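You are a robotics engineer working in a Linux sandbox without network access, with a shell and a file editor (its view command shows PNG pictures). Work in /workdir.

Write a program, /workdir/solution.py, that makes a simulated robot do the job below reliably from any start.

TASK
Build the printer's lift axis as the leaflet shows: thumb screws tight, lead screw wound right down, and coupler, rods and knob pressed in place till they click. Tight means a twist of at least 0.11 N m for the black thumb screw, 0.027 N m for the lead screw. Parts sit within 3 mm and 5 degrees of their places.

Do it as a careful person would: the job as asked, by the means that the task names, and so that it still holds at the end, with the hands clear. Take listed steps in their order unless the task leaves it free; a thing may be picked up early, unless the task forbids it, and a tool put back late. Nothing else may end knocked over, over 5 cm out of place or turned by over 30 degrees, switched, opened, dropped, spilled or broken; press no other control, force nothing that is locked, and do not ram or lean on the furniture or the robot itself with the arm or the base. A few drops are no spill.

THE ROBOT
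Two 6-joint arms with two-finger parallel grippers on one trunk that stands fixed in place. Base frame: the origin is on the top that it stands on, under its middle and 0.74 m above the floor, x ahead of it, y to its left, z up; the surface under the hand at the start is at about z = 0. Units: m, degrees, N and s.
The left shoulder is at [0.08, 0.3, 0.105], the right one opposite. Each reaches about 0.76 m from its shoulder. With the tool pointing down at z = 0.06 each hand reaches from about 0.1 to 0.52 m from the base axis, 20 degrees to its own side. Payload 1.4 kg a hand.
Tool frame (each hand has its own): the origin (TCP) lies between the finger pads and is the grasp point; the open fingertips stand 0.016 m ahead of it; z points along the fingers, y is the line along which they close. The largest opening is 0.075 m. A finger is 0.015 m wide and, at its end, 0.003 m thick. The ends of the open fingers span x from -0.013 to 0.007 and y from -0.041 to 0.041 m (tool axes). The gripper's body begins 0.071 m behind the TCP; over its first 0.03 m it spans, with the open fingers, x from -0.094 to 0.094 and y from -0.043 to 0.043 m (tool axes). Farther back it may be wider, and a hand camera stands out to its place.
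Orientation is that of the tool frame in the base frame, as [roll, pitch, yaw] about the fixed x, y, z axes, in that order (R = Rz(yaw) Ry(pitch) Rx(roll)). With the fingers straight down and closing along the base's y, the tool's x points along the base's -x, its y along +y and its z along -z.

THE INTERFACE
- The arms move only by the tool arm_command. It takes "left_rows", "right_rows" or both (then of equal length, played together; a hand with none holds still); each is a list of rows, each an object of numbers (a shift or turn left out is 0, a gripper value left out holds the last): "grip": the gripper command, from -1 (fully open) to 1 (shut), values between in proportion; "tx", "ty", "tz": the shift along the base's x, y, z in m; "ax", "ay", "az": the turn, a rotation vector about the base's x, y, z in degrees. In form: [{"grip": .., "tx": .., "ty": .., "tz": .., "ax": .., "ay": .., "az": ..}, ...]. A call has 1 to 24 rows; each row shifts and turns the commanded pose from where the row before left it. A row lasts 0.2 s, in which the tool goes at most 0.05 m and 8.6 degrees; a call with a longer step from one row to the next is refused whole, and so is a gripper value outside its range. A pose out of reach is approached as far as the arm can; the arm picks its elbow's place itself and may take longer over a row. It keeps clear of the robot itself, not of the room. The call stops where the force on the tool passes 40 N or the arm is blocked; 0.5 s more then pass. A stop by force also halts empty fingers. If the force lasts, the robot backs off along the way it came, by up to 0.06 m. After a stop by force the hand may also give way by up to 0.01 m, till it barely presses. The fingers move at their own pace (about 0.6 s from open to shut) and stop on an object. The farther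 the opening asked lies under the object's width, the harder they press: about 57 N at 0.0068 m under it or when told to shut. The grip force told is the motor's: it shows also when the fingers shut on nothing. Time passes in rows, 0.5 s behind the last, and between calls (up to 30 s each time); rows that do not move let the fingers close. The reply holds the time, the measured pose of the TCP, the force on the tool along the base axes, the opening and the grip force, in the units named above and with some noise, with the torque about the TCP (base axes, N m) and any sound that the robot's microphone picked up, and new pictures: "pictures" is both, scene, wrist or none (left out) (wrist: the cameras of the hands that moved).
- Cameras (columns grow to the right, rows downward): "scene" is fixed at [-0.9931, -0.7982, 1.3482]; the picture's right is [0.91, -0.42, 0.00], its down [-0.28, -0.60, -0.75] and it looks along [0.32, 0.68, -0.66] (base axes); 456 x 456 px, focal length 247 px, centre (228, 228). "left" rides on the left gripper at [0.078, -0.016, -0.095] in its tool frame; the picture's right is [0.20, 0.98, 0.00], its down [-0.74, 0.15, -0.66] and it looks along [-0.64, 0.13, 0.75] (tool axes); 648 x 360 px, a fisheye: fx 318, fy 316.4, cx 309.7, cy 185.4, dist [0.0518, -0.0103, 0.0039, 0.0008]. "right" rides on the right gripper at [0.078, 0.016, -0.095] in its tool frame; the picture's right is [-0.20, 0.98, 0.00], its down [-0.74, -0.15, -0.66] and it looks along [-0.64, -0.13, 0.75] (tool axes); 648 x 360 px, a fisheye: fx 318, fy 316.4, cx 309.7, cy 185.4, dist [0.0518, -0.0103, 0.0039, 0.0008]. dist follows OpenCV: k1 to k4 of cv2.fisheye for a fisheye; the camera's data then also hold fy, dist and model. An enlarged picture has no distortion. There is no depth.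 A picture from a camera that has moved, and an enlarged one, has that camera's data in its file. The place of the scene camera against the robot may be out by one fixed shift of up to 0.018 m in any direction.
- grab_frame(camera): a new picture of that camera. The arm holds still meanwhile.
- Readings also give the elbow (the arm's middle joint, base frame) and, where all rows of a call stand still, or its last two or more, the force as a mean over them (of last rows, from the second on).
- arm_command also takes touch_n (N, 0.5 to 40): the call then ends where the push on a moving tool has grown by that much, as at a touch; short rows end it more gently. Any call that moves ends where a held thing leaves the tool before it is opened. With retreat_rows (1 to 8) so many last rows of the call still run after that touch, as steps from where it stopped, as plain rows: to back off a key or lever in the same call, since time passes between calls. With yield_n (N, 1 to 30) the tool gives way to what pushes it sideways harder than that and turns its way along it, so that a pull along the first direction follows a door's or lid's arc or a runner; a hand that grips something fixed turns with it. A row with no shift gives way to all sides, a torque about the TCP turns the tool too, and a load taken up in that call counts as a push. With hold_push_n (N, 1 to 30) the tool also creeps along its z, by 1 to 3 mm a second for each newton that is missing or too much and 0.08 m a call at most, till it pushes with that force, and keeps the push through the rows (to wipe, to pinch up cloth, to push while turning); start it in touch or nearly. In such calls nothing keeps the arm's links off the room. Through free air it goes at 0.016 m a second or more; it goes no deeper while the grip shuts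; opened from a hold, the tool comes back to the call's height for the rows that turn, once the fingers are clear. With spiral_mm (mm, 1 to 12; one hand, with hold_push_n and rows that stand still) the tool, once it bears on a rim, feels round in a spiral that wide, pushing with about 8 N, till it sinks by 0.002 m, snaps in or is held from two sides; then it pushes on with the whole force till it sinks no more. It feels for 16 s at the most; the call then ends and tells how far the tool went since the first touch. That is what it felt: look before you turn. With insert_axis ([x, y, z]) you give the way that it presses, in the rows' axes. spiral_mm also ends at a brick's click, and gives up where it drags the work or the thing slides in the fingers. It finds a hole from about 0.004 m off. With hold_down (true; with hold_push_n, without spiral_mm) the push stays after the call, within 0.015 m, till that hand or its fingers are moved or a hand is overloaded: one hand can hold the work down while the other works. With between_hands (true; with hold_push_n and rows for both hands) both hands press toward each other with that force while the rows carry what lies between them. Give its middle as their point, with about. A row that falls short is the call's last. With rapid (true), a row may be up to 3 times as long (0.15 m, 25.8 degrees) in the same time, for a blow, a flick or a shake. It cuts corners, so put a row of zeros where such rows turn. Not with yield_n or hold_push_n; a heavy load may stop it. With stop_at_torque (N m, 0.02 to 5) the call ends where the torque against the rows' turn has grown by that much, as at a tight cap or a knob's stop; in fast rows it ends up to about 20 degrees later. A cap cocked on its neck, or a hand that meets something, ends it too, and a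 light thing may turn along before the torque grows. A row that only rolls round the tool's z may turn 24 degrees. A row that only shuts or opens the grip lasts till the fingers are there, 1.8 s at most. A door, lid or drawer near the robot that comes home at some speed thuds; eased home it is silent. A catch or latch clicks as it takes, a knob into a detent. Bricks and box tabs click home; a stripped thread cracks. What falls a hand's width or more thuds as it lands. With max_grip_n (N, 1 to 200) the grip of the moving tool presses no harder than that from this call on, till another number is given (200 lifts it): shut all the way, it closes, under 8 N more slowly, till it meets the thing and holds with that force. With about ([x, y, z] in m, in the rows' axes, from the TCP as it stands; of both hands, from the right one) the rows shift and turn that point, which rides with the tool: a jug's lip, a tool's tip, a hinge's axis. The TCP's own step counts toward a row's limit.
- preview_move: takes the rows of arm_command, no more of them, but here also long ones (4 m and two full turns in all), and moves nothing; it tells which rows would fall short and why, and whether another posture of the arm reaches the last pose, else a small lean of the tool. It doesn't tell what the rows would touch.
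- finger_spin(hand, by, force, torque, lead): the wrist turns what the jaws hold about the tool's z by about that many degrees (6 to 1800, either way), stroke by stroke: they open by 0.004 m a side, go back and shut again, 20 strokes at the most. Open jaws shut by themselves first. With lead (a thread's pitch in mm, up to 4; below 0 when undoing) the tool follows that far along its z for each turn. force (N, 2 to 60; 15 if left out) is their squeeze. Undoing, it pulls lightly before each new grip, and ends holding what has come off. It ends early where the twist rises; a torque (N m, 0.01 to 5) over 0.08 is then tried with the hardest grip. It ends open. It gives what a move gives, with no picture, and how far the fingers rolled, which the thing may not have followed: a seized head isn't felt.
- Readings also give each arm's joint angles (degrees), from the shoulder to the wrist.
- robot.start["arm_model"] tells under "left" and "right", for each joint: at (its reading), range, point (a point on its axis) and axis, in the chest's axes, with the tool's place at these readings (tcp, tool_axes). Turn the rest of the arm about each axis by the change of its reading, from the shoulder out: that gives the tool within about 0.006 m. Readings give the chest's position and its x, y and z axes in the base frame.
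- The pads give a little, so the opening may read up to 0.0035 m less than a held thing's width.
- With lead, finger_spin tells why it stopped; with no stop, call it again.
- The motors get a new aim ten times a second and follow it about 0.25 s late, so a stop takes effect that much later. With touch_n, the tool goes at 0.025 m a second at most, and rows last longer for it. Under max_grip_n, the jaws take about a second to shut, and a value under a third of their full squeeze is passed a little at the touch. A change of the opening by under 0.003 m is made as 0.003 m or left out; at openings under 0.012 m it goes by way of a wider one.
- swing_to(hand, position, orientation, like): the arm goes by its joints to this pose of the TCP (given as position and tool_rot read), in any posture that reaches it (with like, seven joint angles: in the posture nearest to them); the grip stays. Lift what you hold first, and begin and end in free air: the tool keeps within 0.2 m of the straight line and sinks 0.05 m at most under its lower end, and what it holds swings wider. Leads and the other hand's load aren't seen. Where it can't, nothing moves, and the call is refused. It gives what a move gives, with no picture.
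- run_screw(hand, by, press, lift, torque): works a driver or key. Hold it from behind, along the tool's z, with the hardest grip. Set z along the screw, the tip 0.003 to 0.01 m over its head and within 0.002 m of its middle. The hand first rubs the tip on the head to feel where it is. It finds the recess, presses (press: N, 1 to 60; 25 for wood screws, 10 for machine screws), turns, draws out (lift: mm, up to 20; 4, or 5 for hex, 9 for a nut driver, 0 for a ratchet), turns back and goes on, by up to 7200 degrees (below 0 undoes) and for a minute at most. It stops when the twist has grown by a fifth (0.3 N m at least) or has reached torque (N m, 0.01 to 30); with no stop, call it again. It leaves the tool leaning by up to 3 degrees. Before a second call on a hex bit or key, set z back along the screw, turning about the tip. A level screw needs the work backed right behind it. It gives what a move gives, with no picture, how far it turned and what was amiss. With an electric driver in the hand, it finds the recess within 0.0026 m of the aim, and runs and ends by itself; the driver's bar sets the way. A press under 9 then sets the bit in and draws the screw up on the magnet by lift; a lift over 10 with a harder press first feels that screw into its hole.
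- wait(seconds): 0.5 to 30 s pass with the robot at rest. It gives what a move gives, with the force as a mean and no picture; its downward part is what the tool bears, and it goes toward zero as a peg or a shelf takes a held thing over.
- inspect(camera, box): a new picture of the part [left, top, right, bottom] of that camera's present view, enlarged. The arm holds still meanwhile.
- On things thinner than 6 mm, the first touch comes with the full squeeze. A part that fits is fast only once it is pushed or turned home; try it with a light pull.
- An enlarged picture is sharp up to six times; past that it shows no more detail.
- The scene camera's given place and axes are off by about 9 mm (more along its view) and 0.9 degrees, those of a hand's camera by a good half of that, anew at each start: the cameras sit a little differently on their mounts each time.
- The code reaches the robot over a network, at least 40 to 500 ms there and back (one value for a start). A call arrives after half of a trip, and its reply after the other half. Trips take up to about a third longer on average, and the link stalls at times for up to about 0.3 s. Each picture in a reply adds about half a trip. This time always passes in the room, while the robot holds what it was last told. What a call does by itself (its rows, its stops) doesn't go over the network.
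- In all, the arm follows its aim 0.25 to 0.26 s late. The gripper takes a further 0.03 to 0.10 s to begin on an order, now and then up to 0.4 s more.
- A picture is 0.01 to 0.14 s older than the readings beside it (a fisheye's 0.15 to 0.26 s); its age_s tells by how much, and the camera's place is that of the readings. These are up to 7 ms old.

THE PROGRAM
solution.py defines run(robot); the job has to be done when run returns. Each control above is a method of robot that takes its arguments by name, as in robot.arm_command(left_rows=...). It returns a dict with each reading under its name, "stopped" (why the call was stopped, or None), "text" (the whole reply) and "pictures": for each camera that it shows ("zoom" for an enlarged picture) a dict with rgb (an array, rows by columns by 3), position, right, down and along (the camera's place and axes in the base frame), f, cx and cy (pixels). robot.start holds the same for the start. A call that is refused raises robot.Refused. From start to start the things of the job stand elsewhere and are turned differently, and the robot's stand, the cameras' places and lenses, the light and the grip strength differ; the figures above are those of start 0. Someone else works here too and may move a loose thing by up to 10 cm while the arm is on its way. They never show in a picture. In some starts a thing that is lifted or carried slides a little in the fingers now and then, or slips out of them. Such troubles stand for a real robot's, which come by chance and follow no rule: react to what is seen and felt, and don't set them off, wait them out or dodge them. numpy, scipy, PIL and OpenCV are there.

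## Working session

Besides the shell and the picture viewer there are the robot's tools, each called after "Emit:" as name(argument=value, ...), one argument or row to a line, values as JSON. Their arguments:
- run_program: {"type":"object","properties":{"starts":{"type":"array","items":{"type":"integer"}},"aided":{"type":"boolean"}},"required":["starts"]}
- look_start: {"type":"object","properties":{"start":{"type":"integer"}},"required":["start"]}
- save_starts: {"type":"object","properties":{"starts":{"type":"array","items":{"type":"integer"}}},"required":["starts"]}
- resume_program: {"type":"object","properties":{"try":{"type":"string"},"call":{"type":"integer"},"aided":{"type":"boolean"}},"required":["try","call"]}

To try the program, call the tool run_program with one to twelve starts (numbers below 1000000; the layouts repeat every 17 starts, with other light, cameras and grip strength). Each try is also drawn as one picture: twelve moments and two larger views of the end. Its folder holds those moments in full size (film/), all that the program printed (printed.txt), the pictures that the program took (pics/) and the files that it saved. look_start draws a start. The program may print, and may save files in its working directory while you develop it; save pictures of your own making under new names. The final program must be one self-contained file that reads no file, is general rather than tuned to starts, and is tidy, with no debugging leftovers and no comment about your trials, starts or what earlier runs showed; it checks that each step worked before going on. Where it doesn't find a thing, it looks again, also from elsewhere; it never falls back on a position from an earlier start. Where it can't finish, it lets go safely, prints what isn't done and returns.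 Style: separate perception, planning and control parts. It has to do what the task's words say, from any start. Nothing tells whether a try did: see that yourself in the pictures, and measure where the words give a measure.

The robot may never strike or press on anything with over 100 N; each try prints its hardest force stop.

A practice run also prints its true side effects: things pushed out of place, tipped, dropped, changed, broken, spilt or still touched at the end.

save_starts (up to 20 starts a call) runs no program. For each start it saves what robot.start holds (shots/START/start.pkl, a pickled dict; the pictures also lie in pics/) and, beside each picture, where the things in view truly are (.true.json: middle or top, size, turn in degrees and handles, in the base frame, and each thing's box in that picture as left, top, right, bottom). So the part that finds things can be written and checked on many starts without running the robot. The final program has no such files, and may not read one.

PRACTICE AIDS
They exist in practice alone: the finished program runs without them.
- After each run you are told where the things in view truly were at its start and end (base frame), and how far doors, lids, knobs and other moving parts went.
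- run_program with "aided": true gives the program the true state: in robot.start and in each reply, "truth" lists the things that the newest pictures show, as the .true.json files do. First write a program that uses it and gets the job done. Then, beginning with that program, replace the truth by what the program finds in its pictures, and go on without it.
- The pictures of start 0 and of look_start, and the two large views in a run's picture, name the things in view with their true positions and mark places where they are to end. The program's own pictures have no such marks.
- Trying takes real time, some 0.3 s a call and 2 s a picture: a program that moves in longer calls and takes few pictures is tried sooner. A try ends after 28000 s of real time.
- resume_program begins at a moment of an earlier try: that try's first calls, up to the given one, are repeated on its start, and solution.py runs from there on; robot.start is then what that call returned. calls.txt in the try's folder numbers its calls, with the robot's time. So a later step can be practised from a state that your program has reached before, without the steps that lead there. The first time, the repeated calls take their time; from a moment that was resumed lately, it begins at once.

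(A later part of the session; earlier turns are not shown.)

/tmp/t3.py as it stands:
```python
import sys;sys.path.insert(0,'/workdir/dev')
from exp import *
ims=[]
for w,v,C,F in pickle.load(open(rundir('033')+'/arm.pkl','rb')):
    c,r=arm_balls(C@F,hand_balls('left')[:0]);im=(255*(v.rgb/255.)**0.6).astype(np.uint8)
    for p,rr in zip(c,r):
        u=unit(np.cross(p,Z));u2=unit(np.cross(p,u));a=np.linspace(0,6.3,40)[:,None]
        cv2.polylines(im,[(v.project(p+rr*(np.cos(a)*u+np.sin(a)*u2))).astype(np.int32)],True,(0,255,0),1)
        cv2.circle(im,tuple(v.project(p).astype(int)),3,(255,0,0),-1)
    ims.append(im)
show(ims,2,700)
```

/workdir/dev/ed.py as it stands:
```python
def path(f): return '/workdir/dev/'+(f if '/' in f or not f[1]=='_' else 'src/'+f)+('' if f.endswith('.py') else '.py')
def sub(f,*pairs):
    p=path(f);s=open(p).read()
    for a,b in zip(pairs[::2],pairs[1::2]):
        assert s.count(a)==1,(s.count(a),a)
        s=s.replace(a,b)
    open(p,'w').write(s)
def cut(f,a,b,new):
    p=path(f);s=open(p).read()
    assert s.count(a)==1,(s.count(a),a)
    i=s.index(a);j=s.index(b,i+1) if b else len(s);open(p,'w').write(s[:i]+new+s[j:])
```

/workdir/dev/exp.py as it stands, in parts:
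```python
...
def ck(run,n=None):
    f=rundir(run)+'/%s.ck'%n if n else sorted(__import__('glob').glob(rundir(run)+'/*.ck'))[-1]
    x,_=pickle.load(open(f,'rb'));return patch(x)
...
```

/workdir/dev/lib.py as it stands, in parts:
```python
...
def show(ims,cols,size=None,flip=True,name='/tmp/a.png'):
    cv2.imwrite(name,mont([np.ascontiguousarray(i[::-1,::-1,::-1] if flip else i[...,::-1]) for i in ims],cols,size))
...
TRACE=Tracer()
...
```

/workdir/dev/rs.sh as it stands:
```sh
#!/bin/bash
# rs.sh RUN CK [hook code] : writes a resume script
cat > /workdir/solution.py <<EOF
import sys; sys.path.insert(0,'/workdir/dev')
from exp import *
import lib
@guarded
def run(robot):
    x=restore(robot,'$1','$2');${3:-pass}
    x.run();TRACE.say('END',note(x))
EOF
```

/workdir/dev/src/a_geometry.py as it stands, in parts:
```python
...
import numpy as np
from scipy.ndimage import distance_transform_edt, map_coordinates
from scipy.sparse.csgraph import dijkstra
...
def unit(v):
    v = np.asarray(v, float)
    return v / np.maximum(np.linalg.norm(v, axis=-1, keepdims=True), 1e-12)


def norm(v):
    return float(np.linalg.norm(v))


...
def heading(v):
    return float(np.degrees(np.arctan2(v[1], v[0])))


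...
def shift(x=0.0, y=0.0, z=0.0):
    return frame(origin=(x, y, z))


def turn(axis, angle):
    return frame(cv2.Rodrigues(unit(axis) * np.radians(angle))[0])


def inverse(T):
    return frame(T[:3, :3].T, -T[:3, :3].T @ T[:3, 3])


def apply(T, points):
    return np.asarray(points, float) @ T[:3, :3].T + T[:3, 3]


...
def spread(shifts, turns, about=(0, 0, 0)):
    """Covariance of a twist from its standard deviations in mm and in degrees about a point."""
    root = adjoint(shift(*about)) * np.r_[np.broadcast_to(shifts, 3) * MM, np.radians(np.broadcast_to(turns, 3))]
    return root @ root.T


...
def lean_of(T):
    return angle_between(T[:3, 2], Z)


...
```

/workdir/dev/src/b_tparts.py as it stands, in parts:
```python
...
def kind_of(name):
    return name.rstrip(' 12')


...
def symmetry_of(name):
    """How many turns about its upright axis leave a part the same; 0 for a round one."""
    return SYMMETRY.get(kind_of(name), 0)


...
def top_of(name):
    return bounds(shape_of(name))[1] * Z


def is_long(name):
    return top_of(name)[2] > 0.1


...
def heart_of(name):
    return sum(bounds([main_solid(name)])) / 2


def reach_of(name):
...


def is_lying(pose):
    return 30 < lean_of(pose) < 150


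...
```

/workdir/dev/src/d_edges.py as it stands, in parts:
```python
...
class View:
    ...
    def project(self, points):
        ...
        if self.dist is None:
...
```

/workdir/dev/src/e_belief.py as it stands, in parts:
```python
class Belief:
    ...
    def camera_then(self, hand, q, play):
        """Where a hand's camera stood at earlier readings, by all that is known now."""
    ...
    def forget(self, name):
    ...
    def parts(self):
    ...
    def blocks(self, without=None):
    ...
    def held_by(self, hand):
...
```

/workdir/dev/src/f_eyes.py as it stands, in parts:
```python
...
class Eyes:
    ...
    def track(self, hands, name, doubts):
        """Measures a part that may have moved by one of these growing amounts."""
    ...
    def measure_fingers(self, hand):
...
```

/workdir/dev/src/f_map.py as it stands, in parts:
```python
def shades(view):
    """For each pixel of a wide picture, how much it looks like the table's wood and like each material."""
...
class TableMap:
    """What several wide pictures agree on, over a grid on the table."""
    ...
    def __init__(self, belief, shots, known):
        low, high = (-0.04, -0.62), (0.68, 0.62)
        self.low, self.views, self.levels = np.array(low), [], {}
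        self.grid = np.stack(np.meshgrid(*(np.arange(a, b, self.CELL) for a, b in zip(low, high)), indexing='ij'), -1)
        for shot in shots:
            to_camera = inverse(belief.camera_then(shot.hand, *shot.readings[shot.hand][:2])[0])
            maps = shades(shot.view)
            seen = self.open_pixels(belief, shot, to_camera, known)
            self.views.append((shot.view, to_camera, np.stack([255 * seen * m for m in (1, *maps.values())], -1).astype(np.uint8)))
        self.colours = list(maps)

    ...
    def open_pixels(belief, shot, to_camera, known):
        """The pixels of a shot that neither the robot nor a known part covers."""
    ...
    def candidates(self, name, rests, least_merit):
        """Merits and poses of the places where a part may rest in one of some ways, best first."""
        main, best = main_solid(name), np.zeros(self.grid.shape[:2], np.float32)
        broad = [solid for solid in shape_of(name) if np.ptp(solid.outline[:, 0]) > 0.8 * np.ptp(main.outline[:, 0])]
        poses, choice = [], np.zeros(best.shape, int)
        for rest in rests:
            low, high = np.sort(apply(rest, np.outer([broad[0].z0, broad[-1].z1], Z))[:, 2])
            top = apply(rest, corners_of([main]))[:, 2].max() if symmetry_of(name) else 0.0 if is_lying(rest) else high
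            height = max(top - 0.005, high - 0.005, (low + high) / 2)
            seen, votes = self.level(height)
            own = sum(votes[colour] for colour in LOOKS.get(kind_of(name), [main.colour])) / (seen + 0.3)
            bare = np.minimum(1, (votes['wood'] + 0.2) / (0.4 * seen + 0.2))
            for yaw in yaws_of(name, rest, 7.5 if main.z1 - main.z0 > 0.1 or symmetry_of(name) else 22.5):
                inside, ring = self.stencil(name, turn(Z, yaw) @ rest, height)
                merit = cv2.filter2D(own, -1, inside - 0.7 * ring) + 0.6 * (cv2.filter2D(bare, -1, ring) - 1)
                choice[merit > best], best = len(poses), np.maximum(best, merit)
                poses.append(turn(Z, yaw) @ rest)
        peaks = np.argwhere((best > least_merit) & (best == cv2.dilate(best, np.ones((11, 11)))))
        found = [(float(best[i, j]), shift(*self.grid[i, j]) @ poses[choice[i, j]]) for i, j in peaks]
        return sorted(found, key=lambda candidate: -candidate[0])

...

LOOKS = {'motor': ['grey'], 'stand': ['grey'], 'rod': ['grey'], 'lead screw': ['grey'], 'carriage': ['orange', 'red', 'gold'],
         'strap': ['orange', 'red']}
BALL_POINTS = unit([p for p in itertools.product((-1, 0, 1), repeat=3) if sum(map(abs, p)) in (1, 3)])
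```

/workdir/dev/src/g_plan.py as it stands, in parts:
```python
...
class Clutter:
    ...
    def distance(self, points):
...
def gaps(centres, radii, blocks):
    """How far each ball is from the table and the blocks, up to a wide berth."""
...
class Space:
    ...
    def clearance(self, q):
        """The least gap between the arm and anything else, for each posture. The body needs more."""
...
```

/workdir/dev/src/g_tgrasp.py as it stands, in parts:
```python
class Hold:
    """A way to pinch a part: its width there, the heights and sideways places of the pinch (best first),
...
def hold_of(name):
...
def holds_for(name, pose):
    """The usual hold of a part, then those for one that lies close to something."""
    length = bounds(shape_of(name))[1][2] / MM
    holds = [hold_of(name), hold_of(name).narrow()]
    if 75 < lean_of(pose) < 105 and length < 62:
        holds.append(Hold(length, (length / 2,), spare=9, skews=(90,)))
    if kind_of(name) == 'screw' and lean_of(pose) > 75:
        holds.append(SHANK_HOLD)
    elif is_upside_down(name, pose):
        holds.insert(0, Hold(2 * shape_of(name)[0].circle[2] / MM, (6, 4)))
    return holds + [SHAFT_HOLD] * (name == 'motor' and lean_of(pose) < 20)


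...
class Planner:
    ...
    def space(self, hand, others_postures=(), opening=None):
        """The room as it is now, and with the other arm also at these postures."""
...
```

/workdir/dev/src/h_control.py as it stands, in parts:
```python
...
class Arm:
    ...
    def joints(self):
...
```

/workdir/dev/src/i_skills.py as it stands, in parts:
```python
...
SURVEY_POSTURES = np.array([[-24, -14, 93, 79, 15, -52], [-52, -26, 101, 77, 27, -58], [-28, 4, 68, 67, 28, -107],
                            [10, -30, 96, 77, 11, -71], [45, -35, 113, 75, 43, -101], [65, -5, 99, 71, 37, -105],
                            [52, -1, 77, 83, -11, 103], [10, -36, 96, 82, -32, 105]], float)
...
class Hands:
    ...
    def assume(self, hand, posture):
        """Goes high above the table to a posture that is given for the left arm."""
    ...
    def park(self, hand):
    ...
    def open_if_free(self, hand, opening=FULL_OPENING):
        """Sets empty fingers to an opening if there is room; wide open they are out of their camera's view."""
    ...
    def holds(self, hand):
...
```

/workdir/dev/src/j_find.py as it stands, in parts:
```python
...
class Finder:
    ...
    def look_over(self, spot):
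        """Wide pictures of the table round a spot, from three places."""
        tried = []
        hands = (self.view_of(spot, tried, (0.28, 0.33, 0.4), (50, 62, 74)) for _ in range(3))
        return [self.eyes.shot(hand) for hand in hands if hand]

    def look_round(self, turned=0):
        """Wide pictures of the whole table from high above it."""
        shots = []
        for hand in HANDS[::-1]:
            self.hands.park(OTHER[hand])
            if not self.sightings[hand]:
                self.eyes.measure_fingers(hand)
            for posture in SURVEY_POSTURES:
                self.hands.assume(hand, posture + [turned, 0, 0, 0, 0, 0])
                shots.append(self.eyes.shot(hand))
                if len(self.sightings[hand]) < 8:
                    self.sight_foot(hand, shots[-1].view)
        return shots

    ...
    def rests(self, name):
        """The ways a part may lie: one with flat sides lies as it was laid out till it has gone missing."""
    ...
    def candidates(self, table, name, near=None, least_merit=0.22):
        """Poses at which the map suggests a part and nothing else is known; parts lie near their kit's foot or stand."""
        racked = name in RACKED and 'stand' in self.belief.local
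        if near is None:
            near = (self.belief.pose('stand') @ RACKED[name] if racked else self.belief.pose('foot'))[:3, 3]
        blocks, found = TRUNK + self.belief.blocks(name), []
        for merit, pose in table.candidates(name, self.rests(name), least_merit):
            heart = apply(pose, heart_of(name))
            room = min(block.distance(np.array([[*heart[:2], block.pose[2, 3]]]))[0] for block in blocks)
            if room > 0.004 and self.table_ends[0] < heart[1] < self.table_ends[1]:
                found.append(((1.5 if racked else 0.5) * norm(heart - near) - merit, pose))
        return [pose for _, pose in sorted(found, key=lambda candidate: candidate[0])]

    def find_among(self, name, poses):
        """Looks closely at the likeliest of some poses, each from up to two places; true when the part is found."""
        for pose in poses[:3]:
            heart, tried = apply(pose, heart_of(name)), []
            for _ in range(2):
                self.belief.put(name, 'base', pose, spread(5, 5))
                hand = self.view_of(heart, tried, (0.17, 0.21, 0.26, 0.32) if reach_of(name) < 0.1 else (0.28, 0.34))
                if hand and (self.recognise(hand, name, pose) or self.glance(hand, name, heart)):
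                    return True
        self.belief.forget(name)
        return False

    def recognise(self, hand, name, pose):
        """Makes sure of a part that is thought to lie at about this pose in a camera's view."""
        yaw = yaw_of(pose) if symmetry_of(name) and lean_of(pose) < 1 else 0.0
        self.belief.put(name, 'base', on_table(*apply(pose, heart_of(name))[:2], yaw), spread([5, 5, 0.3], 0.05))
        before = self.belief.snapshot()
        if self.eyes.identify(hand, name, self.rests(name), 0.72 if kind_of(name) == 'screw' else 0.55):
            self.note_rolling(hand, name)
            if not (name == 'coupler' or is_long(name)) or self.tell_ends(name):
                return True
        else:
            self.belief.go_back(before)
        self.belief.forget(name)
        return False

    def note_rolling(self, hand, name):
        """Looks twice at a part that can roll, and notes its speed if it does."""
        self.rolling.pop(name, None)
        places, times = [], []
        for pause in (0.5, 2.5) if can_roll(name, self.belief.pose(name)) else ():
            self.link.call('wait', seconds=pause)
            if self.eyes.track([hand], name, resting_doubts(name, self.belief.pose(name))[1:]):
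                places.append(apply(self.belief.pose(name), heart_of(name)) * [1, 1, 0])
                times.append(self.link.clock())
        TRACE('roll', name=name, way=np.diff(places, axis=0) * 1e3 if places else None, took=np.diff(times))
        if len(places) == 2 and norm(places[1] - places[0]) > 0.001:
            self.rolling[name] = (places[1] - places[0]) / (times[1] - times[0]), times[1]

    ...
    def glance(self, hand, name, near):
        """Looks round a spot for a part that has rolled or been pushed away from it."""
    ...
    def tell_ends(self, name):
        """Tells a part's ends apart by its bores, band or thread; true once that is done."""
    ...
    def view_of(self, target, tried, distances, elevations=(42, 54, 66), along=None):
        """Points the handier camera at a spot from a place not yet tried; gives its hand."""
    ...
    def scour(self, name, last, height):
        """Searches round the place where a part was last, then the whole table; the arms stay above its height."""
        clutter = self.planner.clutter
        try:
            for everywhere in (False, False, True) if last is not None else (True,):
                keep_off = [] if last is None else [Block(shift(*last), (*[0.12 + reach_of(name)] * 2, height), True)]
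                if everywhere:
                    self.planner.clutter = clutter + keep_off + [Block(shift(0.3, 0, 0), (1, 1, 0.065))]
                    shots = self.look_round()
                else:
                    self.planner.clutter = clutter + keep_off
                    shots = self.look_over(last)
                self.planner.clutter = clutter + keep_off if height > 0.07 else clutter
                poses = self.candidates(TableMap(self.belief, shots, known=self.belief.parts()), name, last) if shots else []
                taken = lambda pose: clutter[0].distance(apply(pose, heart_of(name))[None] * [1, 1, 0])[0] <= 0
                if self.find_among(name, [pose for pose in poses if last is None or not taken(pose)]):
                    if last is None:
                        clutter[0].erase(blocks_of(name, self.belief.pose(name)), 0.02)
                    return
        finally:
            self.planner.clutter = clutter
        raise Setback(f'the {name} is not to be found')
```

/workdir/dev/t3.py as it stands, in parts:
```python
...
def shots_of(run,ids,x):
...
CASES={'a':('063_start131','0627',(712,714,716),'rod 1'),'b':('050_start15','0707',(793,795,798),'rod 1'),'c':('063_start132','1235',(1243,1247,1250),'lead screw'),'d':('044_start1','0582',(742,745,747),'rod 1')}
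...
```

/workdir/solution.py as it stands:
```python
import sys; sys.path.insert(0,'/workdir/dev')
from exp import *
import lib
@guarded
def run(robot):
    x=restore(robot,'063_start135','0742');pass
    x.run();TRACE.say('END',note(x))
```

View /tmp/a.png

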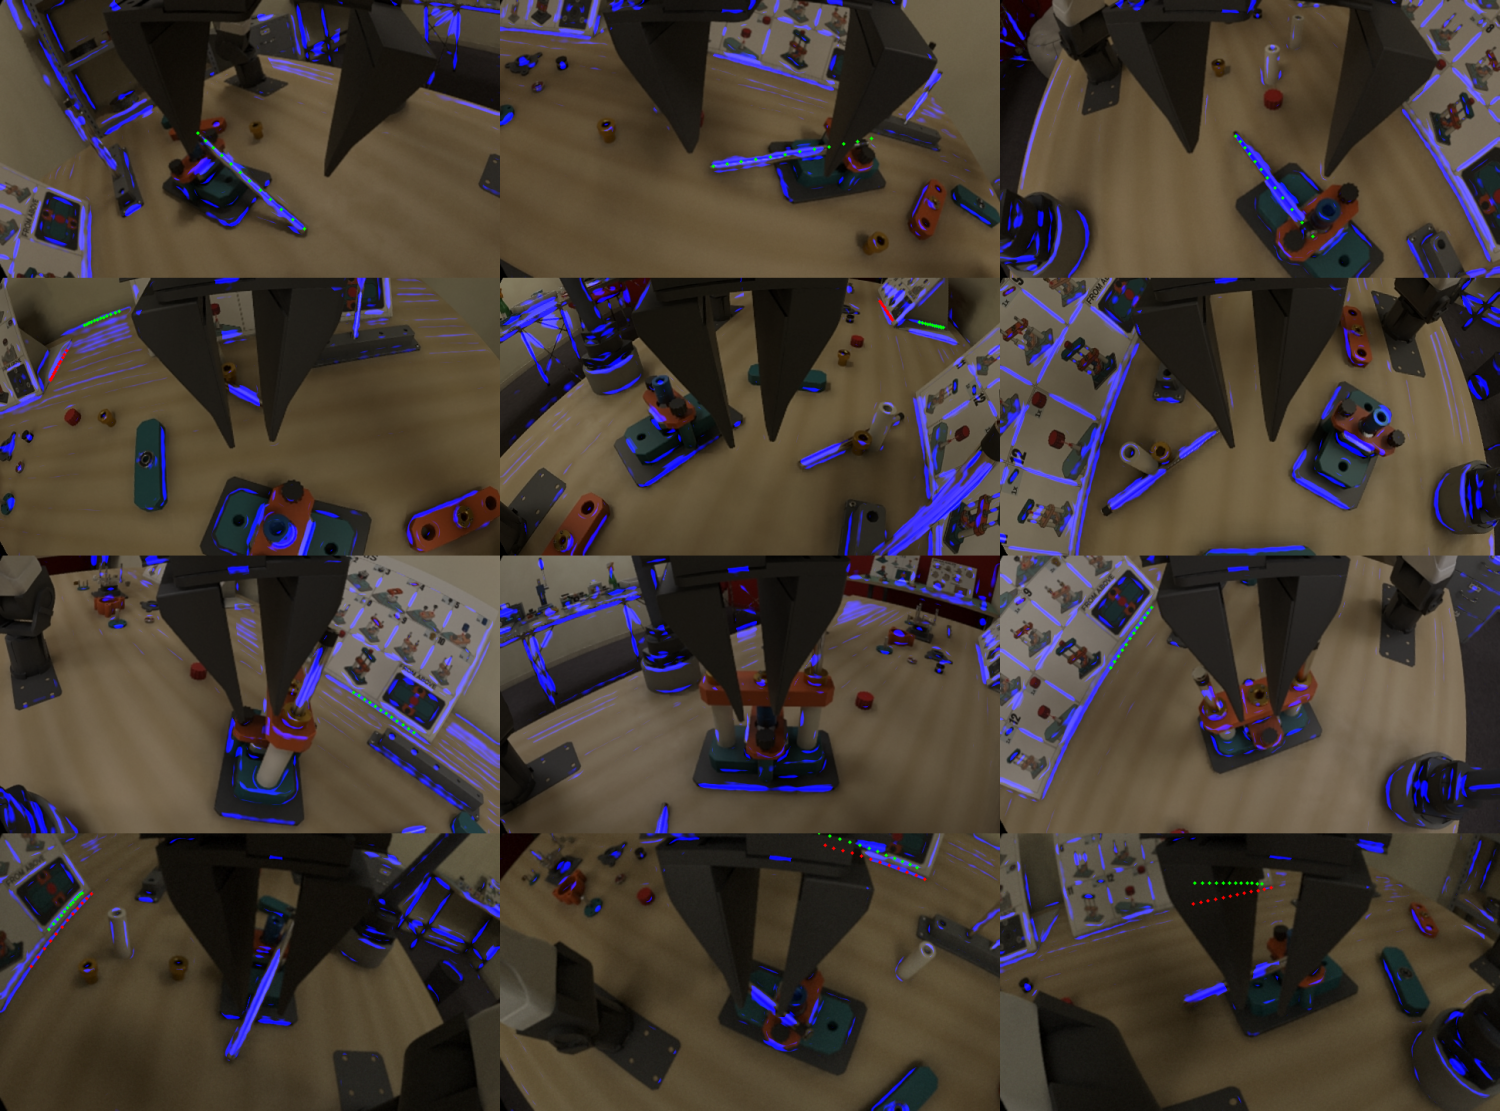

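```bash
cd /workdir/dev; cat > /tmp/new.py <<'EOF'


class BarMap:
    """Where several wide pictures agree on a thin bar, as a long part shows that has fallen."""

    HEADINGS = np.radians(np.arange(0, 180, 15))
    STEP = 0.006

    def __init__(self, belief, shots, blocks):
        self.blocks, self.views = blocks, []
        for shot in shots:
            to_camera = inverse(belief.camera_then(shot.hand, *shot.readings[shot.hand][:2])[0])
            paper = cv2.dilate(cv2.erode(shades(shot.view)['white'], np.ones((5, 5))), np.ones((21, 21))) > 0.5
            seen = TableMap.open_pixels(belief, shot, to_camera, ())
            self.views.append((shot.view, to_camera, seen, self.streaks(shot.view) * (seen * ~paper)[..., None]))

    def streaks(self, view):
        """For each pixel and heading, how well slopes of light both ways run along it there."""
        light = np.log(view.smooth + 20).mean(-1)
        slopes = np.dstack([cv2.Sobel(light, -1, 1, 0), cv2.Sobel(light, -1, 0, 1)]) / 8
        slopes /= np.linalg.norm(slopes, axis=-1, keepdims=True) + 0.04
        along, across = (slopes @ np.float32([np.cos(a), np.sin(a)]) for a in (self.HEADINGS, self.HEADINGS + np.pi / 2))
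        rising, falling, ragged = (cv2.GaussianBlur(np.maximum(part, 0), (0, 0), 3) for part in (across, -across, np.abs(along)))
        return np.clip((np.minimum(rising, falling) - 0.8 * ragged) / 0.08, 0, 1)

    def votes(self, points, ways=None):
        """The share of the pictures that show a streak at some points, running these ways or any way."""
        total, count = 0.0, 0.5
        for view, to_camera, seen, streaks in self.views:
            local = apply(to_camera, points)
            pixels = view.project(local)
            usable = view.holds(pixels, 1) & (local[..., 2] > 0.04) & (np.linalg.norm(local, axis=-1) < 0.55)
            column, row = np.moveaxis(np.rint(pixels).astype(int) * usable[..., None], -1, 0)
            if ways is None:
                found = streaks.max(-1)[row, column]
            else:
                run = view.project(apply(to_camera, points + 0.002 * ways)) - pixels
                found = streaks[row, column, np.rint(np.arctan2(run[..., 1], run[..., 0]) / self.HEADINGS[1]).astype(int) % 12]
            total, count = total + usable * found, count + usable * seen[row, column]
        return total / np.maximum(count, 2.5)

    def slid(self, middles, ways, length):
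        """Merits and middles of bars with one end on the table, each slid along its line to where it suits best."""
        count = int(length / self.STEP)
        points = middles[:, None] + self.STEP * np.arange(-count, count + 1)[:, None] * ways[:, None]
        votes = np.where(gaps(points, 0.0, self.blocks) > 0.002, self.votes(points, ways[:, None]), -0.3)
        lowest = np.minimum(points[:, :count + 1, 2], points[:, count:, 2])
        merits = np.lib.stride_tricks.sliding_window_view(votes, count + 1, 1).mean(-1) - 30 * np.maximum(0, lowest - 0.012)
        return merits.max(1), middles + self.STEP * (merits.argmax(1) - count / 2)[:, None] * ways

    def candidates(self, name):
        """Merits and poses of the likeliest places of a long part, best first."""
        rng, length, found = np.random.default_rng(0), top_of(name)[2], []
        grid = np.moveaxis(np.mgrid[0:0.62:0.005, -0.6:0.6:0.005, 0.005:0.11:0.005], 0, -1)
        votes = self.votes(grid)
        spots = grid[(votes > 0.4) & (votes == maximum_filter(votes, 3))]
        spots = rng.permutation(spots[gaps(spots, 0.0, self.blocks) > 0.002])[:1500]
        apart = cdist(spots, spots)
        firsts, seconds = spots[rng.permutation(np.argwhere(np.triu((apart > 0.03) & (apart < length))))[:20000].T]
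        ways = unit(seconds - firsts)
        merits, middles = self.slid((firsts + seconds) / 2, ways, length)
        while len(found) < 3 and merits.max(initial=0) > 0.2:
            middle, way = middles[merits.argmax()], ways[merits.argmax()]
            merits[np.linalg.norm(np.cross(middles - middle, way), axis=1) < 0.02] = 0
            for size in (0.003, 0.002, 0.001):
                tried = unit(way + 16 * size * rng.standard_normal((400, 3)))
                merit, slid = self.slid(middle + size * rng.standard_normal((400, 3)), tried, length)
                middle, way = slid[merit.argmax()], tried[merit.argmax()]
            pose = shift(*middle) @ turn(Z, heading(way)) @ turn(Y, np.degrees(np.arccos(way[2]))) @ shift(*-heart_of(name))
            found.append((merit.max(), pose))
        return sorted(found, key=lambda candidate: -candidate[0])
EOF
cat /tmp/new.py >> src/f_map.py; grep -n "^from\|^import" src/a_geometry.py; sed -i 's/from scipy.ndimage import distance_transform_edt, map_coordinates/from scipy.ndimage import distance_transform_edt, map_coordinates, maximum_filter/' src/a_geometry.py
cat > t4.py <<'EOF'
from t3 import *
if __name__=='__main__':
    ims=[]
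    for k,(run,c,ids,name) in CASES.items():
        x=ck(run,c);S=shots_of(run,ids,x);b=x.belief
        for s in S: s.readings[s.hand]=(*s.readings[s.hand][:2],0.075 if k=='a' else 0.018)
        t=time.process_time();M=BarMap(b,S,x.planner.clutter+TRUNK+b.blocks(name));B=M.candidates(name)
        print(k,'cpu %.1f'%(time.process_time()-t),[(round(float(g),2),apply(T,heart_of(name)).round(3).tolist(),round(lean_of(T))) for g,T in B[:3]])
        for view,tc,seen,L in M.views:
            im=(view.rgb*0.6).astype(np.uint8);im[...,2]=np.maximum(im[...,2],(255*L.max(-1)).astype(np.uint8))
            for (g,T),col in zip(B[:2],((0,255,0),(255,0,0))):
                for p in view.project(apply(tc@T,np.linspace(0,1,12)[:,None]*top_of(name))): cv2.circle(im,(int(p[0]),int(p[1])),2,col,-1)
            ims.append(im)
    show(ims,3,size=None)
    i=cv2.imread('/tmp/a.png');cv2.imwrite('/tmp/a.png',cv2.resize(i,None,fx=1500/i.shape[1],fy=1500/i.shape[1],interpolation=cv2.INTER_AREA))
EOF
python3 t4.py
```

```text
6:import copy
7:import functools
8:import itertools
10:import cv2
11:import numpy as np
12:from scipy.ndimage import distance_transform_edt, map_coordinates
13:from scipy.sparse.csgraph import dijkstra
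14:from scipy.spatial import ConvexHull
15:from scipy.spatial.distance import cdist
16:from scipy.spatial.transform import Rotation
a cpu 0.9 [(0.52, [0.326, 0.31, 0.049], 116), (0.41, [0.265, 0.004, 0.046], 119), (0.4, [0.227, -0.233, 0.049], 118)]
b cpu 1.2 [(0.43, [0.113, -0.055, 0.045], 117), (0.43, [0.409, -0.026, 0.005], 89), (0.42, [0.355, -0.046, 0.082], 19)]
c cpu 1.0 [(0.42, [0.299, -0.032, 0.07], 157), (0.4, [0.355, -0.261, 0.051], 128), (0.37, [0.218, 0.103, 0.036], 60)]
d cpu 0.7 [(0.44, [0.475, -0.068, 0.052], 120), (0.41, [0.513, -0.104, 0.048], 63), (0.4, [0.326, 0.402, 0.052], 120)]
```

View /tmp/a.png

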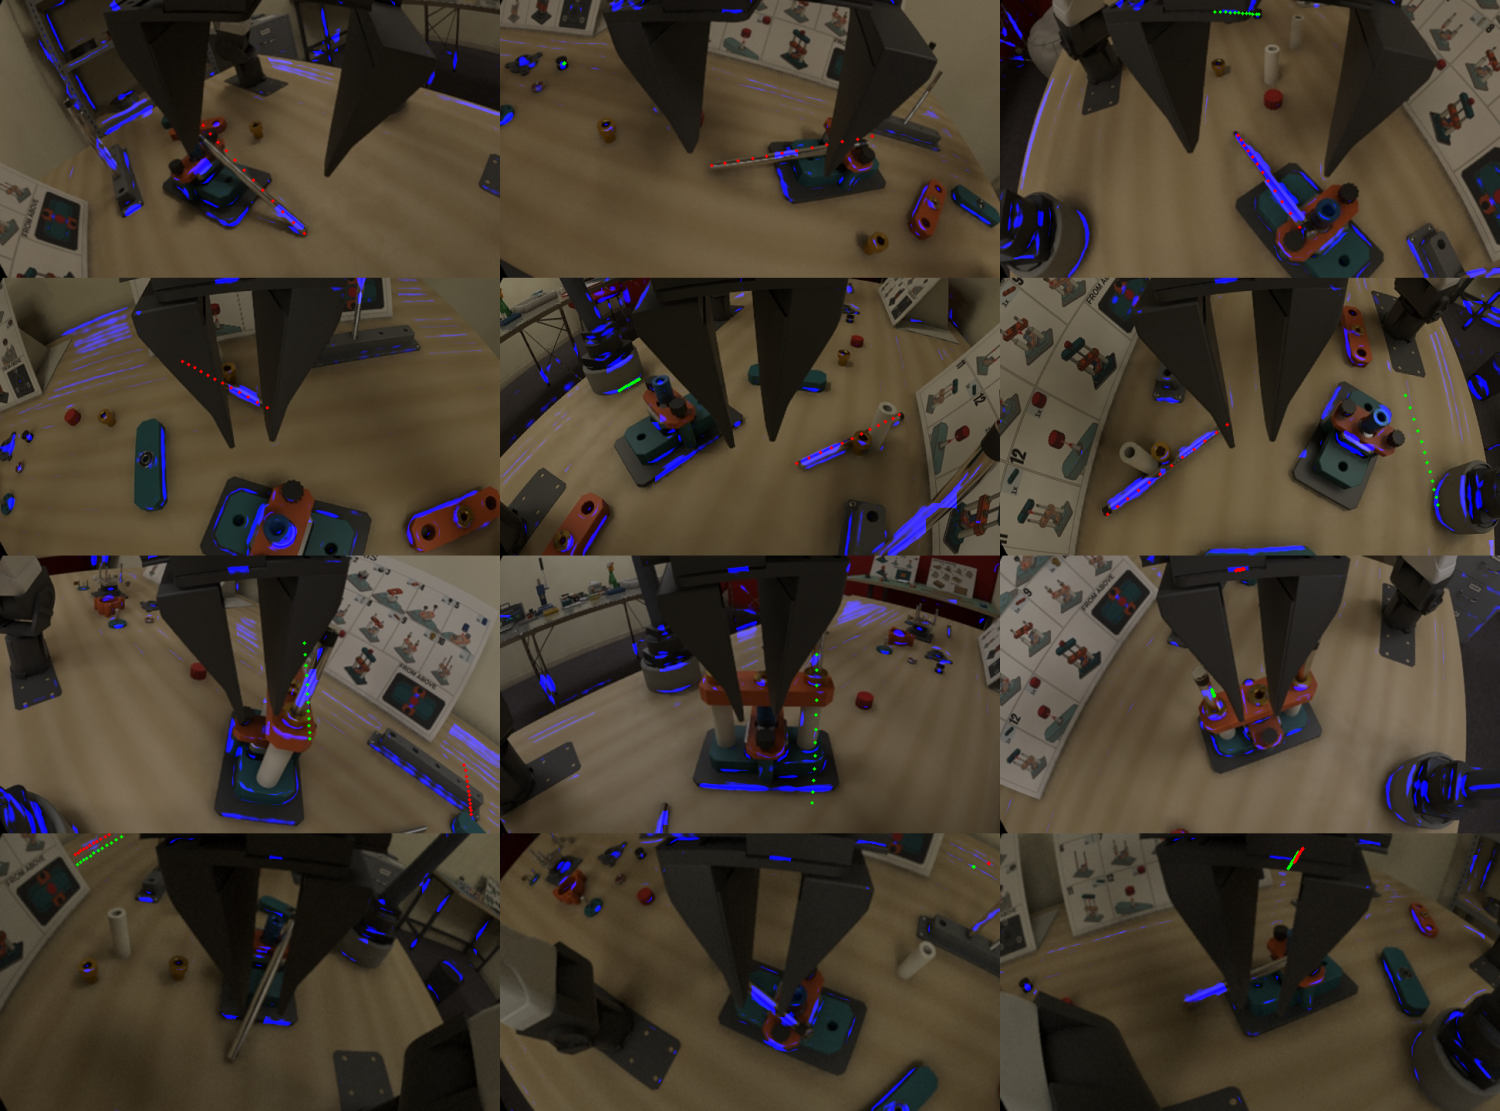

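```bash
cd /workdir/dev; cat > e1.py <<'EOF'
from ed import *
cut('f_map',"class BarMap:","    def streaks(self, view):",'''class BarMap:
    """Where several wide pictures agree on a thin bar, as a long part shows that has fallen."""

    HEADINGS = np.radians(np.arange(0, 180, 15))
    STEP = 0.006

    def __init__(self, belief, shots, clutter):
        self.blocks, self.views = clutter + belief.blocks(), []
        streaky = [name for name in belief.parts() if is_long(name) or name == 'stand']
        for shot in shots:
            camera = belief.camera_then(shot.hand, *shot.readings[shot.hand][:2])[0]
            seen = TableMap.open_pixels(belief, shot, inverse(camera), streaky) * self.clear_rays(shot.view, camera, clutter)
            self.views.append((shot.view, inverse(camera), seen, self.streaks(shot.view) * seen[..., None]))

    @staticmethod
    def clear_rays(view, camera, clutter):
        """The pixels whose rays get past the gripper's body and the clutter to the table near by."""
        pixels = np.moveaxis(np.mgrid[3:view.width:6, 3:view.height:6], 0, -1)
        rays = view.rays(pixels) @ camera[:3, :3].T
        lengths = (camera[2, 3] - 0.01) / np.maximum(-rays[..., 2:], 0.01)
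        points = camera[:3, 3] + np.linspace(0.3, 1, 30)[:, None, None, None] * lengths * rays
        clear = (gaps(points, 0.0, clutter) > 0.008).all(0) & (lengths[..., 0] < 0.65) & (pixels[..., 1] < 0.88 * view.height)
        return cv2.resize(clear.T.astype(np.float32), (view.width, view.height))

''')
cut('f_map',"    def votes(self, points, ways=None):","    def candidates(self, name):\n        \"\"\"Merits and poses of the likeliest",'''    def votes(self, points, ways=None):
        """The share of the pictures that show a streak at some points, running these ways or any way."""
        total, count = 0.0, 0.5
        for view, to_camera, seen, streaks in self.views:
            local = apply(to_camera, points)
            pixels = view.project(local)
            weight = view.holds(pixels, 1) & (local[..., 2] > 0.04)
            column, row = np.moveaxis(np.rint(pixels).astype(int) * weight[..., None], -1, 0)
            if ways is None:
                found = streaks.max(-1)[row, column]
            else:
                run = view.project(apply(to_camera, points + 0.001 * ways)) - pixels
                found = streaks[row, column, np.rint(np.arctan2(run[..., 1], run[..., 0]) / self.HEADINGS[1]).astype(int) % 12]
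                weight = weight * np.minimum(1, np.linalg.norm(run, axis=-1) / 0.7)
            total, count = total + weight * found, count + weight * seen[row, column]
        return total / np.maximum(count, 2.5)

    def slid(self, middles, ways, length):
        """Merits and middles of bars, each slid along its line to where it suits best.

        A bar has one end on the table, and its upper half lies there too or leans on something."""
        count = int(length / self.STEP)
        points = middles[:, None] + self.STEP * np.arange(-count, count + 1)[:, None] * (ways * np.copysign(1, ways[:, 2:]))[:, None]
        room = gaps(points, 0.0, self.blocks)
        votes = np.where(room > 0.002, self.votes(points, ways[:, None]), -0.3)
        votes, room = (np.lib.stride_tricks.sliding_window_view(values, count + 1, 1) for values in (votes, room))
        afloat = np.maximum(points[:, :count + 1, 2] - 0.004, room[..., count // 2:].min(-1))
        merits = votes.mean(-1) - 30 * np.maximum(0, afloat - 0.008)
        return merits.max(1), points[np.arange(len(points)), merits.argmax(1) + count // 2]

''')
sub('/workdir/dev/t4.py'.split('dev/')[1],"x.planner.clutter+TRUNK+b.blocks(name))","x.planner.clutter+TRUNK)","b=x.belief\n","b=x.belief;b.forget(name)\n")
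EOF
python3 e1.py; python3 t4.py
```

```text
a cpu 1.0 [(0.77, [0.268, 0.007, 0.036], 113), (0.48, [0.498, -0.011, 0.006], 90)]
b cpu 1.2 [(0.46, [0.412, -0.024, 0.005], 91), (0.37, [0.398, -0.03, 0.018], 100), (0.35, [0.388, -0.026, 0.054], 128)]
c cpu 0.7 [(0.63, [0.503, -0.116, 0.002], 90), (0.3, [0.457, -0.13, 0.023], 81)]
d cpu 0.6 [(0.53, [0.179, 0.167, 0.044], 117)]
```

View /tmp/a.png

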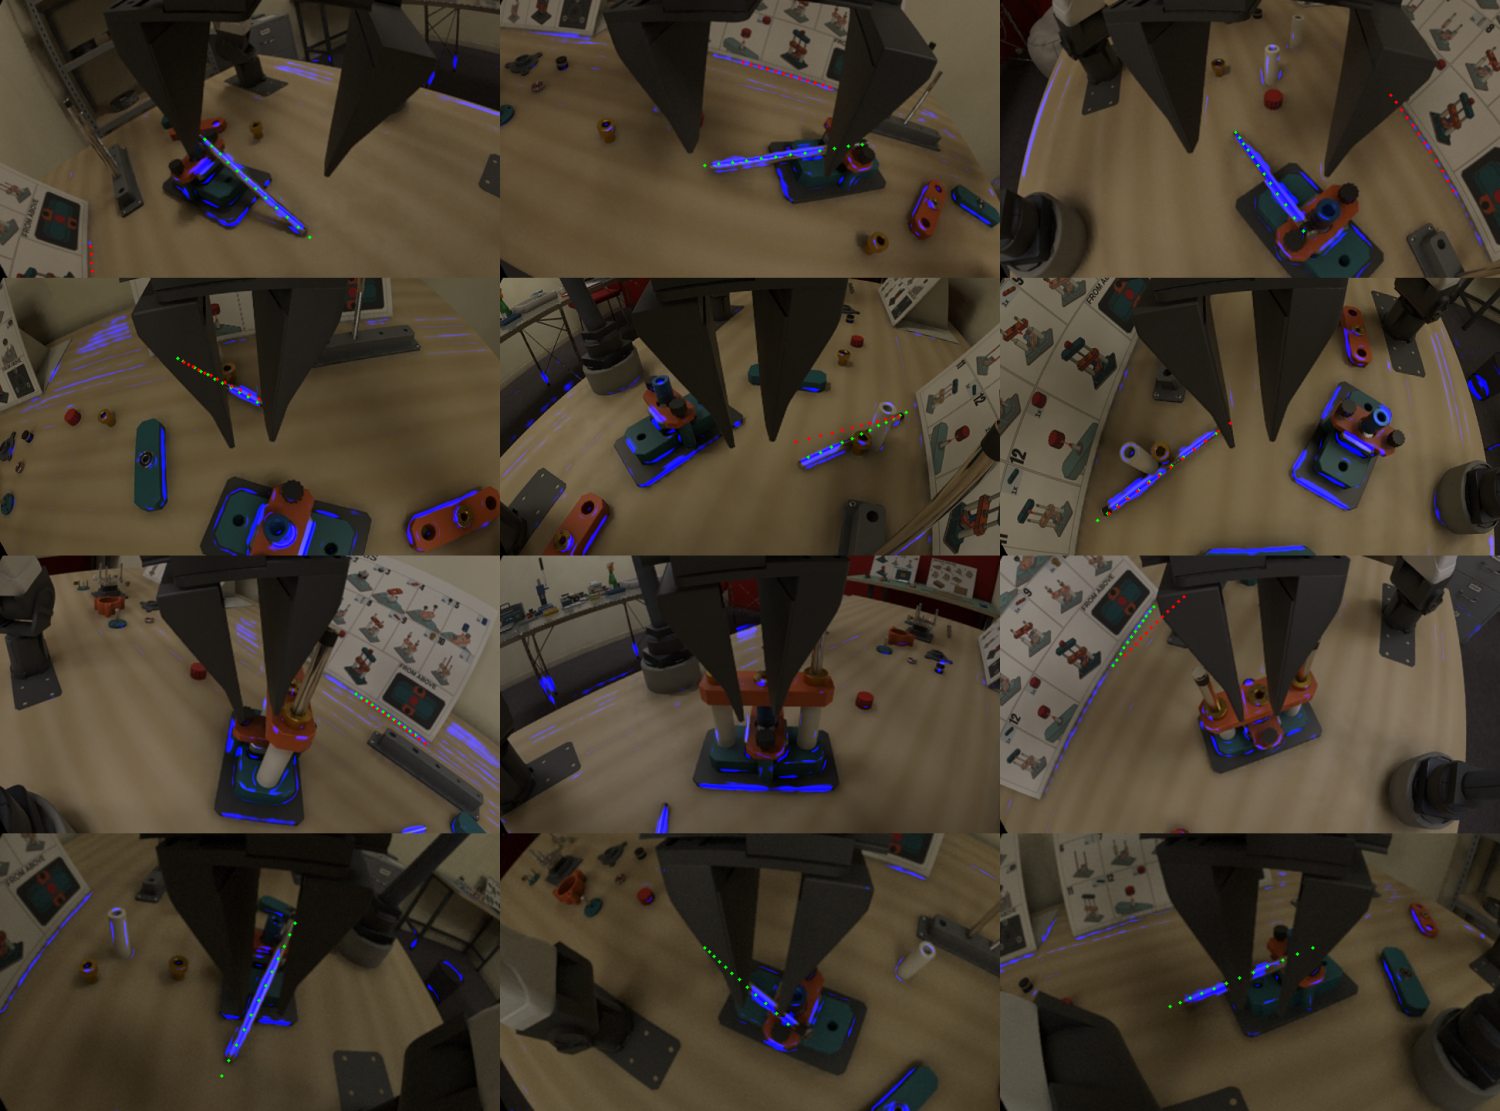

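```bash
cd /workdir/dev; cat > e1.py <<'EOF'
from ed import *
cut('f_map',"    def slid(self, middles, ways, length):","    def candidates(self, name):\n        \"\"\"Merits and poses of the likeliest",'''    def slid(self, middles, ways, length):
        """Merits and middles of bars, each slid along its line to where it suits best.

        The streak stops at both ends of a bar; one lies on the table, and the upper half does too or leans on something."""
        count, upward = round(length / self.STEP), ways * np.copysign(1, ways[:, 2:])
        points = middles[:, None] + self.STEP * np.arange(-count - 5, count + 6)[:, None] * upward[:, None]
        room, votes = gaps(points, 0.0, self.blocks), self.votes(points, ways[:, None])
        room, votes, points = (sliding_window_view(values, count + 11, 1) for values in (room, votes, points))
        within = np.where(room > 0.002, votes, -0.3)[..., 5:-5].mean(-1)
        beyond = np.maximum(votes[..., :4].mean(-1), votes[..., -4:].mean(-1))
        afloat = np.maximum(points[..., 2, 5] - 0.004, room[..., 5 + count // 2:-5].min(-1))
        merits = within - 0.8 * beyond - 30 * np.maximum(0, afloat - 0.008)
        return merits.max(1), points[np.arange(len(points)), merits.argmax(1)].mean(-1)

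''')
sub('a_geometry',"from scipy.ndimage","from numpy.lib.stride_tricks import sliding_window_view\nfrom scipy.ndimage")
sub('f_eyes',"np.lib.stride_tricks.sliding_window_view","sliding_window_view")
sub('f_map',"7.5 if main.z1 - main.z0 > 0.1 or symmetry_of(name) else 22.5","7.5 if symmetry_of(name) else 22.5",
"""LOOKS = {'motor': ['grey'], 'stand': ['grey'], 'rod': ['grey'], 'lead screw': ['grey'], 'carriage': ['orange', 'red', 'gold'],
         'strap': ['orange', 'red']}""","""LOOKS = {'motor': ['grey'], 'stand': ['grey'], 'carriage': ['orange', 'red', 'gold'], 'strap': ['orange', 'red']}""",
"        self.low, self.views, self.levels = np.array(low), [], {}","        self.shots, self.views, self.levels = shots, [], {}")
sub('j_find',"""        blocks, found = TRUNK + self.belief.blocks(name), []
        for merit, pose in table.candidates(name, self.rests(name), least_merit):
            heart = apply(pose, heart_of(name))
            room = min(block.distance(np.array([[*heart[:2], block.pose[2, 3]]]))[0] for block in blocks)
            if room > 0.004 and self.table_ends[0] < heart[1] < self.table_ends[1]:
""","""        blocks, found, long = TRUNK + self.belief.blocks(name), [], is_long(name)
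        for merit, pose in (BarMap(self.belief, table.shots, self.planner.clutter[:1] + TRUNK).candidates(name) if long
                            else table.candidates(name, self.rests(name), least_merit)):
            heart = apply(pose, heart_of(name))
            room = min(block.distance(np.array([[*heart[:2], block.pose[2, 3]]]))[0] for block in blocks)
            if (long or room > 0.004) and self.table_ends[0] < heart[1] < self.table_ends[1]:
""",
"""            heart, tried = apply(pose, heart_of(name)), []
            for _ in range(2):
""","""            heart, tried = apply(pose, heart_of(name)), []
            if is_long(name) and self.trace_bar(name, pose):
                return True
            for _ in range(0 if is_long(name) else 2):
""",
"""(0.17, 0.21, 0.26, 0.32) if reach_of(name) < 0.1 else (0.28, 0.34))
                if hand and""","""(0.17, 0.21, 0.26, 0.32) if reach_of(name) < 0.1 else (0.28, 0.34))
                if hand and""",
"""            if not (name == 'coupler' or is_long(name)) or self.tell_ends(name):""","""            if name != 'coupler' or self.tell_ends(name):""",
"""    def note_rolling(self, hand, name):
""","""    def trace_bar(self, name, pose):
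        \"\"\"Makes sure of a long part that is thought to lie or lean at about this pose, from two sides.\"\"\"
        doubts, tried, seen = [spread([size, size, 2 * size], [size, size, 0.01], heart_of(name)) for size in (0.5, 5)], [], []
        self.belief.put(name, 'base', pose, doubts[1] / 3)
        while len(seen) < 3 and seen.count(True) < 2 and seen.count(False) < 2:
            hand = self.view_of(apply(self.belief.pose(name), heart_of(name)), tried, (0.24, 0.29, 0.34))
            seen.append(hand and self.eyes.track([hand], name, doubts))
        if seen.count(True) == 2:
            self.note_rolling(hand, name)
            return self.tell_ends(name)
        return False

    def note_rolling(self, hand, name):
""",
"""        hands = (self.view_of(spot, tried, (0.28, 0.33, 0.4), (50, 62, 74)) for _ in range(3))
        return [self.eyes.shot(hand) for hand in hands if hand]
""","""        shots = []
        for hand in filter(None, (self.view_of(spot, tried, (0.28, 0.33, 0.4), (50, 62, 74)) for _ in range(3))):
            self.hands.open_if_free(hand)
            shots.append(self.eyes.shot(hand))
        return shots
""","        tried = []\n        shots = []\n","        tried, shots = [], []\n",
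"""            self.hands.park(OTHER[hand])
            if not self.sightings[hand]:
                self.eyes.measure_fingers(hand)
            for posture in SURVEY_POSTURES:
                self.hands.assume(hand, posture + [turned, 0, 0, 0, 0, 0])
""","""            self.hands.park(OTHER[hand])
            if not self.sightings[hand]:
                self.eyes.measure_fingers(hand)
            for posture in SURVEY_POSTURES:
                self.hands.assume(hand, posture + [turned, 0, 0, 0, 0, 0])
                self.hands.open_if_free(hand)
""")
sub('g_tgrasp',"""    if kind_of(name) == 'screw' and lean_of(pose) > 75:""","""    if is_long(name) and is_lying(pose):
        holds.append(Hold(hold_of(name).width / MM, length * np.array([0.5, 0.65, 0.35, 0.8, 0.2]), spare=8, slants=SLANTS))
    elif kind_of(name) == 'screw' and lean_of(pose) > 75:""")
EOF
python3 e1.py; grep -n "self.low" src/f_map.py; python3 t4.py; grep -n "def open_if_free" -A4 src/i_skills.py
```

```text
a cpu 1.3 [(0.77, [0.268, 0.007, 0.036], 113), (0.38, [0.273, -0.001, 0.034], 56), (0.35, [0.495, -0.016, 0.007], 87)]
b cpu 1.4 [(0.46, [0.408, -0.027, 0.005], 92), (0.37, [0.398, -0.03, 0.018], 100), (0.35, [0.388, -0.026, 0.054], 128)]
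c cpu 0.7 [(0.42, [0.5, -0.133, 0.005], 87)]
d cpu 0.7 [(0.53, [0.179, 0.167, 0.044], 117)]
102:    def open_if_free(self, hand, opening=FULL_OPENING):
103-        """Sets empty fingers to an opening if there is room; wide open they are out of their camera's view."""
104-        if self.planner.space(hand, opening=opening).clearance(self.arms[hand].joints())[0] > 0.008:
105-            self.open_to(hand, opening)
106-
```

```bash
cd /workdir/dev; cat > e1.py <<'EOF'
from ed import *
sub('i_skills',"""        if self.planner.space(hand, opening=opening).clearance(self.arms[hand].joints())[0] > 0.008:
            self.open_to""","""        if not self.belief.held_by(hand) and self.planner.space(hand, opening=opening).clearance(self.arms[hand].joints())[0] > 0.008:
            self.open_to""")
cut('j_find',"    def find_among(self, name, poses):","    def recognise(self",'''    def find_among(self, name, poses):
        """Looks closely at the likeliest of some poses; true when the part is found."""
        if any((self.trace_bar if is_long(name) else self.examine)(name, pose) for pose in poses[:3]):
            return True
        self.belief.forget(name)
        return False

    def examine(self, name, pose):
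        """Looks for a part at about this pose, from up to two places."""
        heart, tried = apply(pose, heart_of(name)), []
        for _ in range(2):
            self.belief.put(name, 'base', pose, spread(5, 5))
            hand = self.view_of(heart, tried, (0.17, 0.21, 0.26, 0.32) if reach_of(name) < 0.1 else (0.28, 0.34))
            if hand and (self.recognise(hand, name, pose) or self.glance(hand, name, heart)):
                return True
        return False

''')
EOF
python3 e1.py; awk -F'[][ ]' '$2>646' ../runs/063_start131/log.txt | grep "rod 1 sup" | grep -v BAD | awk '{print $8"/"$10}' | tr '\n' ' ' | cut -c1-900; echo; for r in 050_start15:724:790 056_start40:1090:1110 063_start132:1190:1215; do IFS=: read a b c <<< "$r"; awk -F'[][ ]' -v b=$b -v c=$c '$2>b && $2<c' ../runs/$a/log.txt | grep "\(rod 1\|lead screw\) sup" | sed 's/.*sup \([0-9.]*\) n \([0-9]*\).*/\1\/\2/' | tr '\n' ' '; echo; done
```

```text
0.89/63 0.90/61 0.89/61 0.67/154 0.64/82 0.75/83 0.56/148 0.52/150 0.52/150 0.51/146 0.74/100 0.61/135 0.61/135 0.60/135 0.74/101 0.51/148 0.51/154 0.68/152 0.65/152 0.65/152 0.67/153 0.62/139 0.67/96 0.72/152 0.67/152 0.66/152 0.66/153 0.45/138 0.62/152 0.51/152 0.59/152 0.62/152 0.66/86 0.57/132 0.69/152 0.69/152 0.71/152 0.67/153 0.62/160 0.46/150 0.62/154 0.62/156 0.66/157 0.63/160 0.74/142 0.52/160 0.52/160 0.52/161 0.62/137 0.53/137 0.51/137 0.58/150 0.52/143 0.54/135 0.69/93 0.68/152 0.65/152 0.68/152 0.67/153 0.50/154 0.68/80 0.62/66 0.55/107 0.69/151 0.59/152 0.69/151 0.68/152 0.53/136 0.52/136 0.73/155 0.97/87 0.92/87 0.70/151 0.53/132 0.51/113 0.57/97 0.65/82 0.65/81 0.45/156 0.61/139 0.68/152 0.77/116 0.45/118 0.73/120 0.61/110 0.65/150 0.51/160 0.71/78 0.64/81 0.52/136 0.83/71 0.91/104 0.62/153 0.70/150 0.65/150 0.66/151 0.66/152 0.69/119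 0.65/155 0.66/153 0.48/149 0.62/152 

0.71/121 0.62/115 0.56/97 0.58/143 0.50/59 
0.88/104 0.99/84 1.00/69 0.94/106 0.88/67 0.93/72 
0.80/106 0.73/106 0.54/106 0.93/114 0.90/71 0.91/79 
```

```bash
cd /workdir/dev; cat > e1.py <<'EOF'
from ed import *
sub('j_find',"""                taken = lambda pose: clutter[0].distance(apply(pose, heart_of(name))[None] * [1, 1, 0])[0] <= 0
                if self.find_among(name, [pose for pose in poses if last is None or not taken(pose)]):
""","""                least_gap = -np.inf if last is None else 0.018 if is_long(name) and not everywhere else 0.0
                gap_at = lambda pose: clutter[0].distance(apply(pose, heart_of(name))[None] * [1, 1, 0])[0]
                if self.find_among(name, [pose for pose in poses if gap_at(pose) > least_gap]):
""")
sub('f_map',"            found.append((merit.max(), pose))\n","            found.append((merit.max(), pose))\n            TRACE('bar', merit=merit.max(), middle=middle.round(3), way=way.round(2))\n")
EOF
python3 e1.py; ./rs.sh 063_start131 0627 "x.link.take(robot.start);lib.TRACE.calls=646;b=x.belief;x.hands.hold['right']=hold_of('rod');b.put('rod 1','right',inverse(b.pose('right'))@shift(*b.pose('right')[:3,3]-0.11*Z),spread(1,1));x.recover(Setback(),1);x.steps=x.steps[:2]"
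```

```text
(no output)
```

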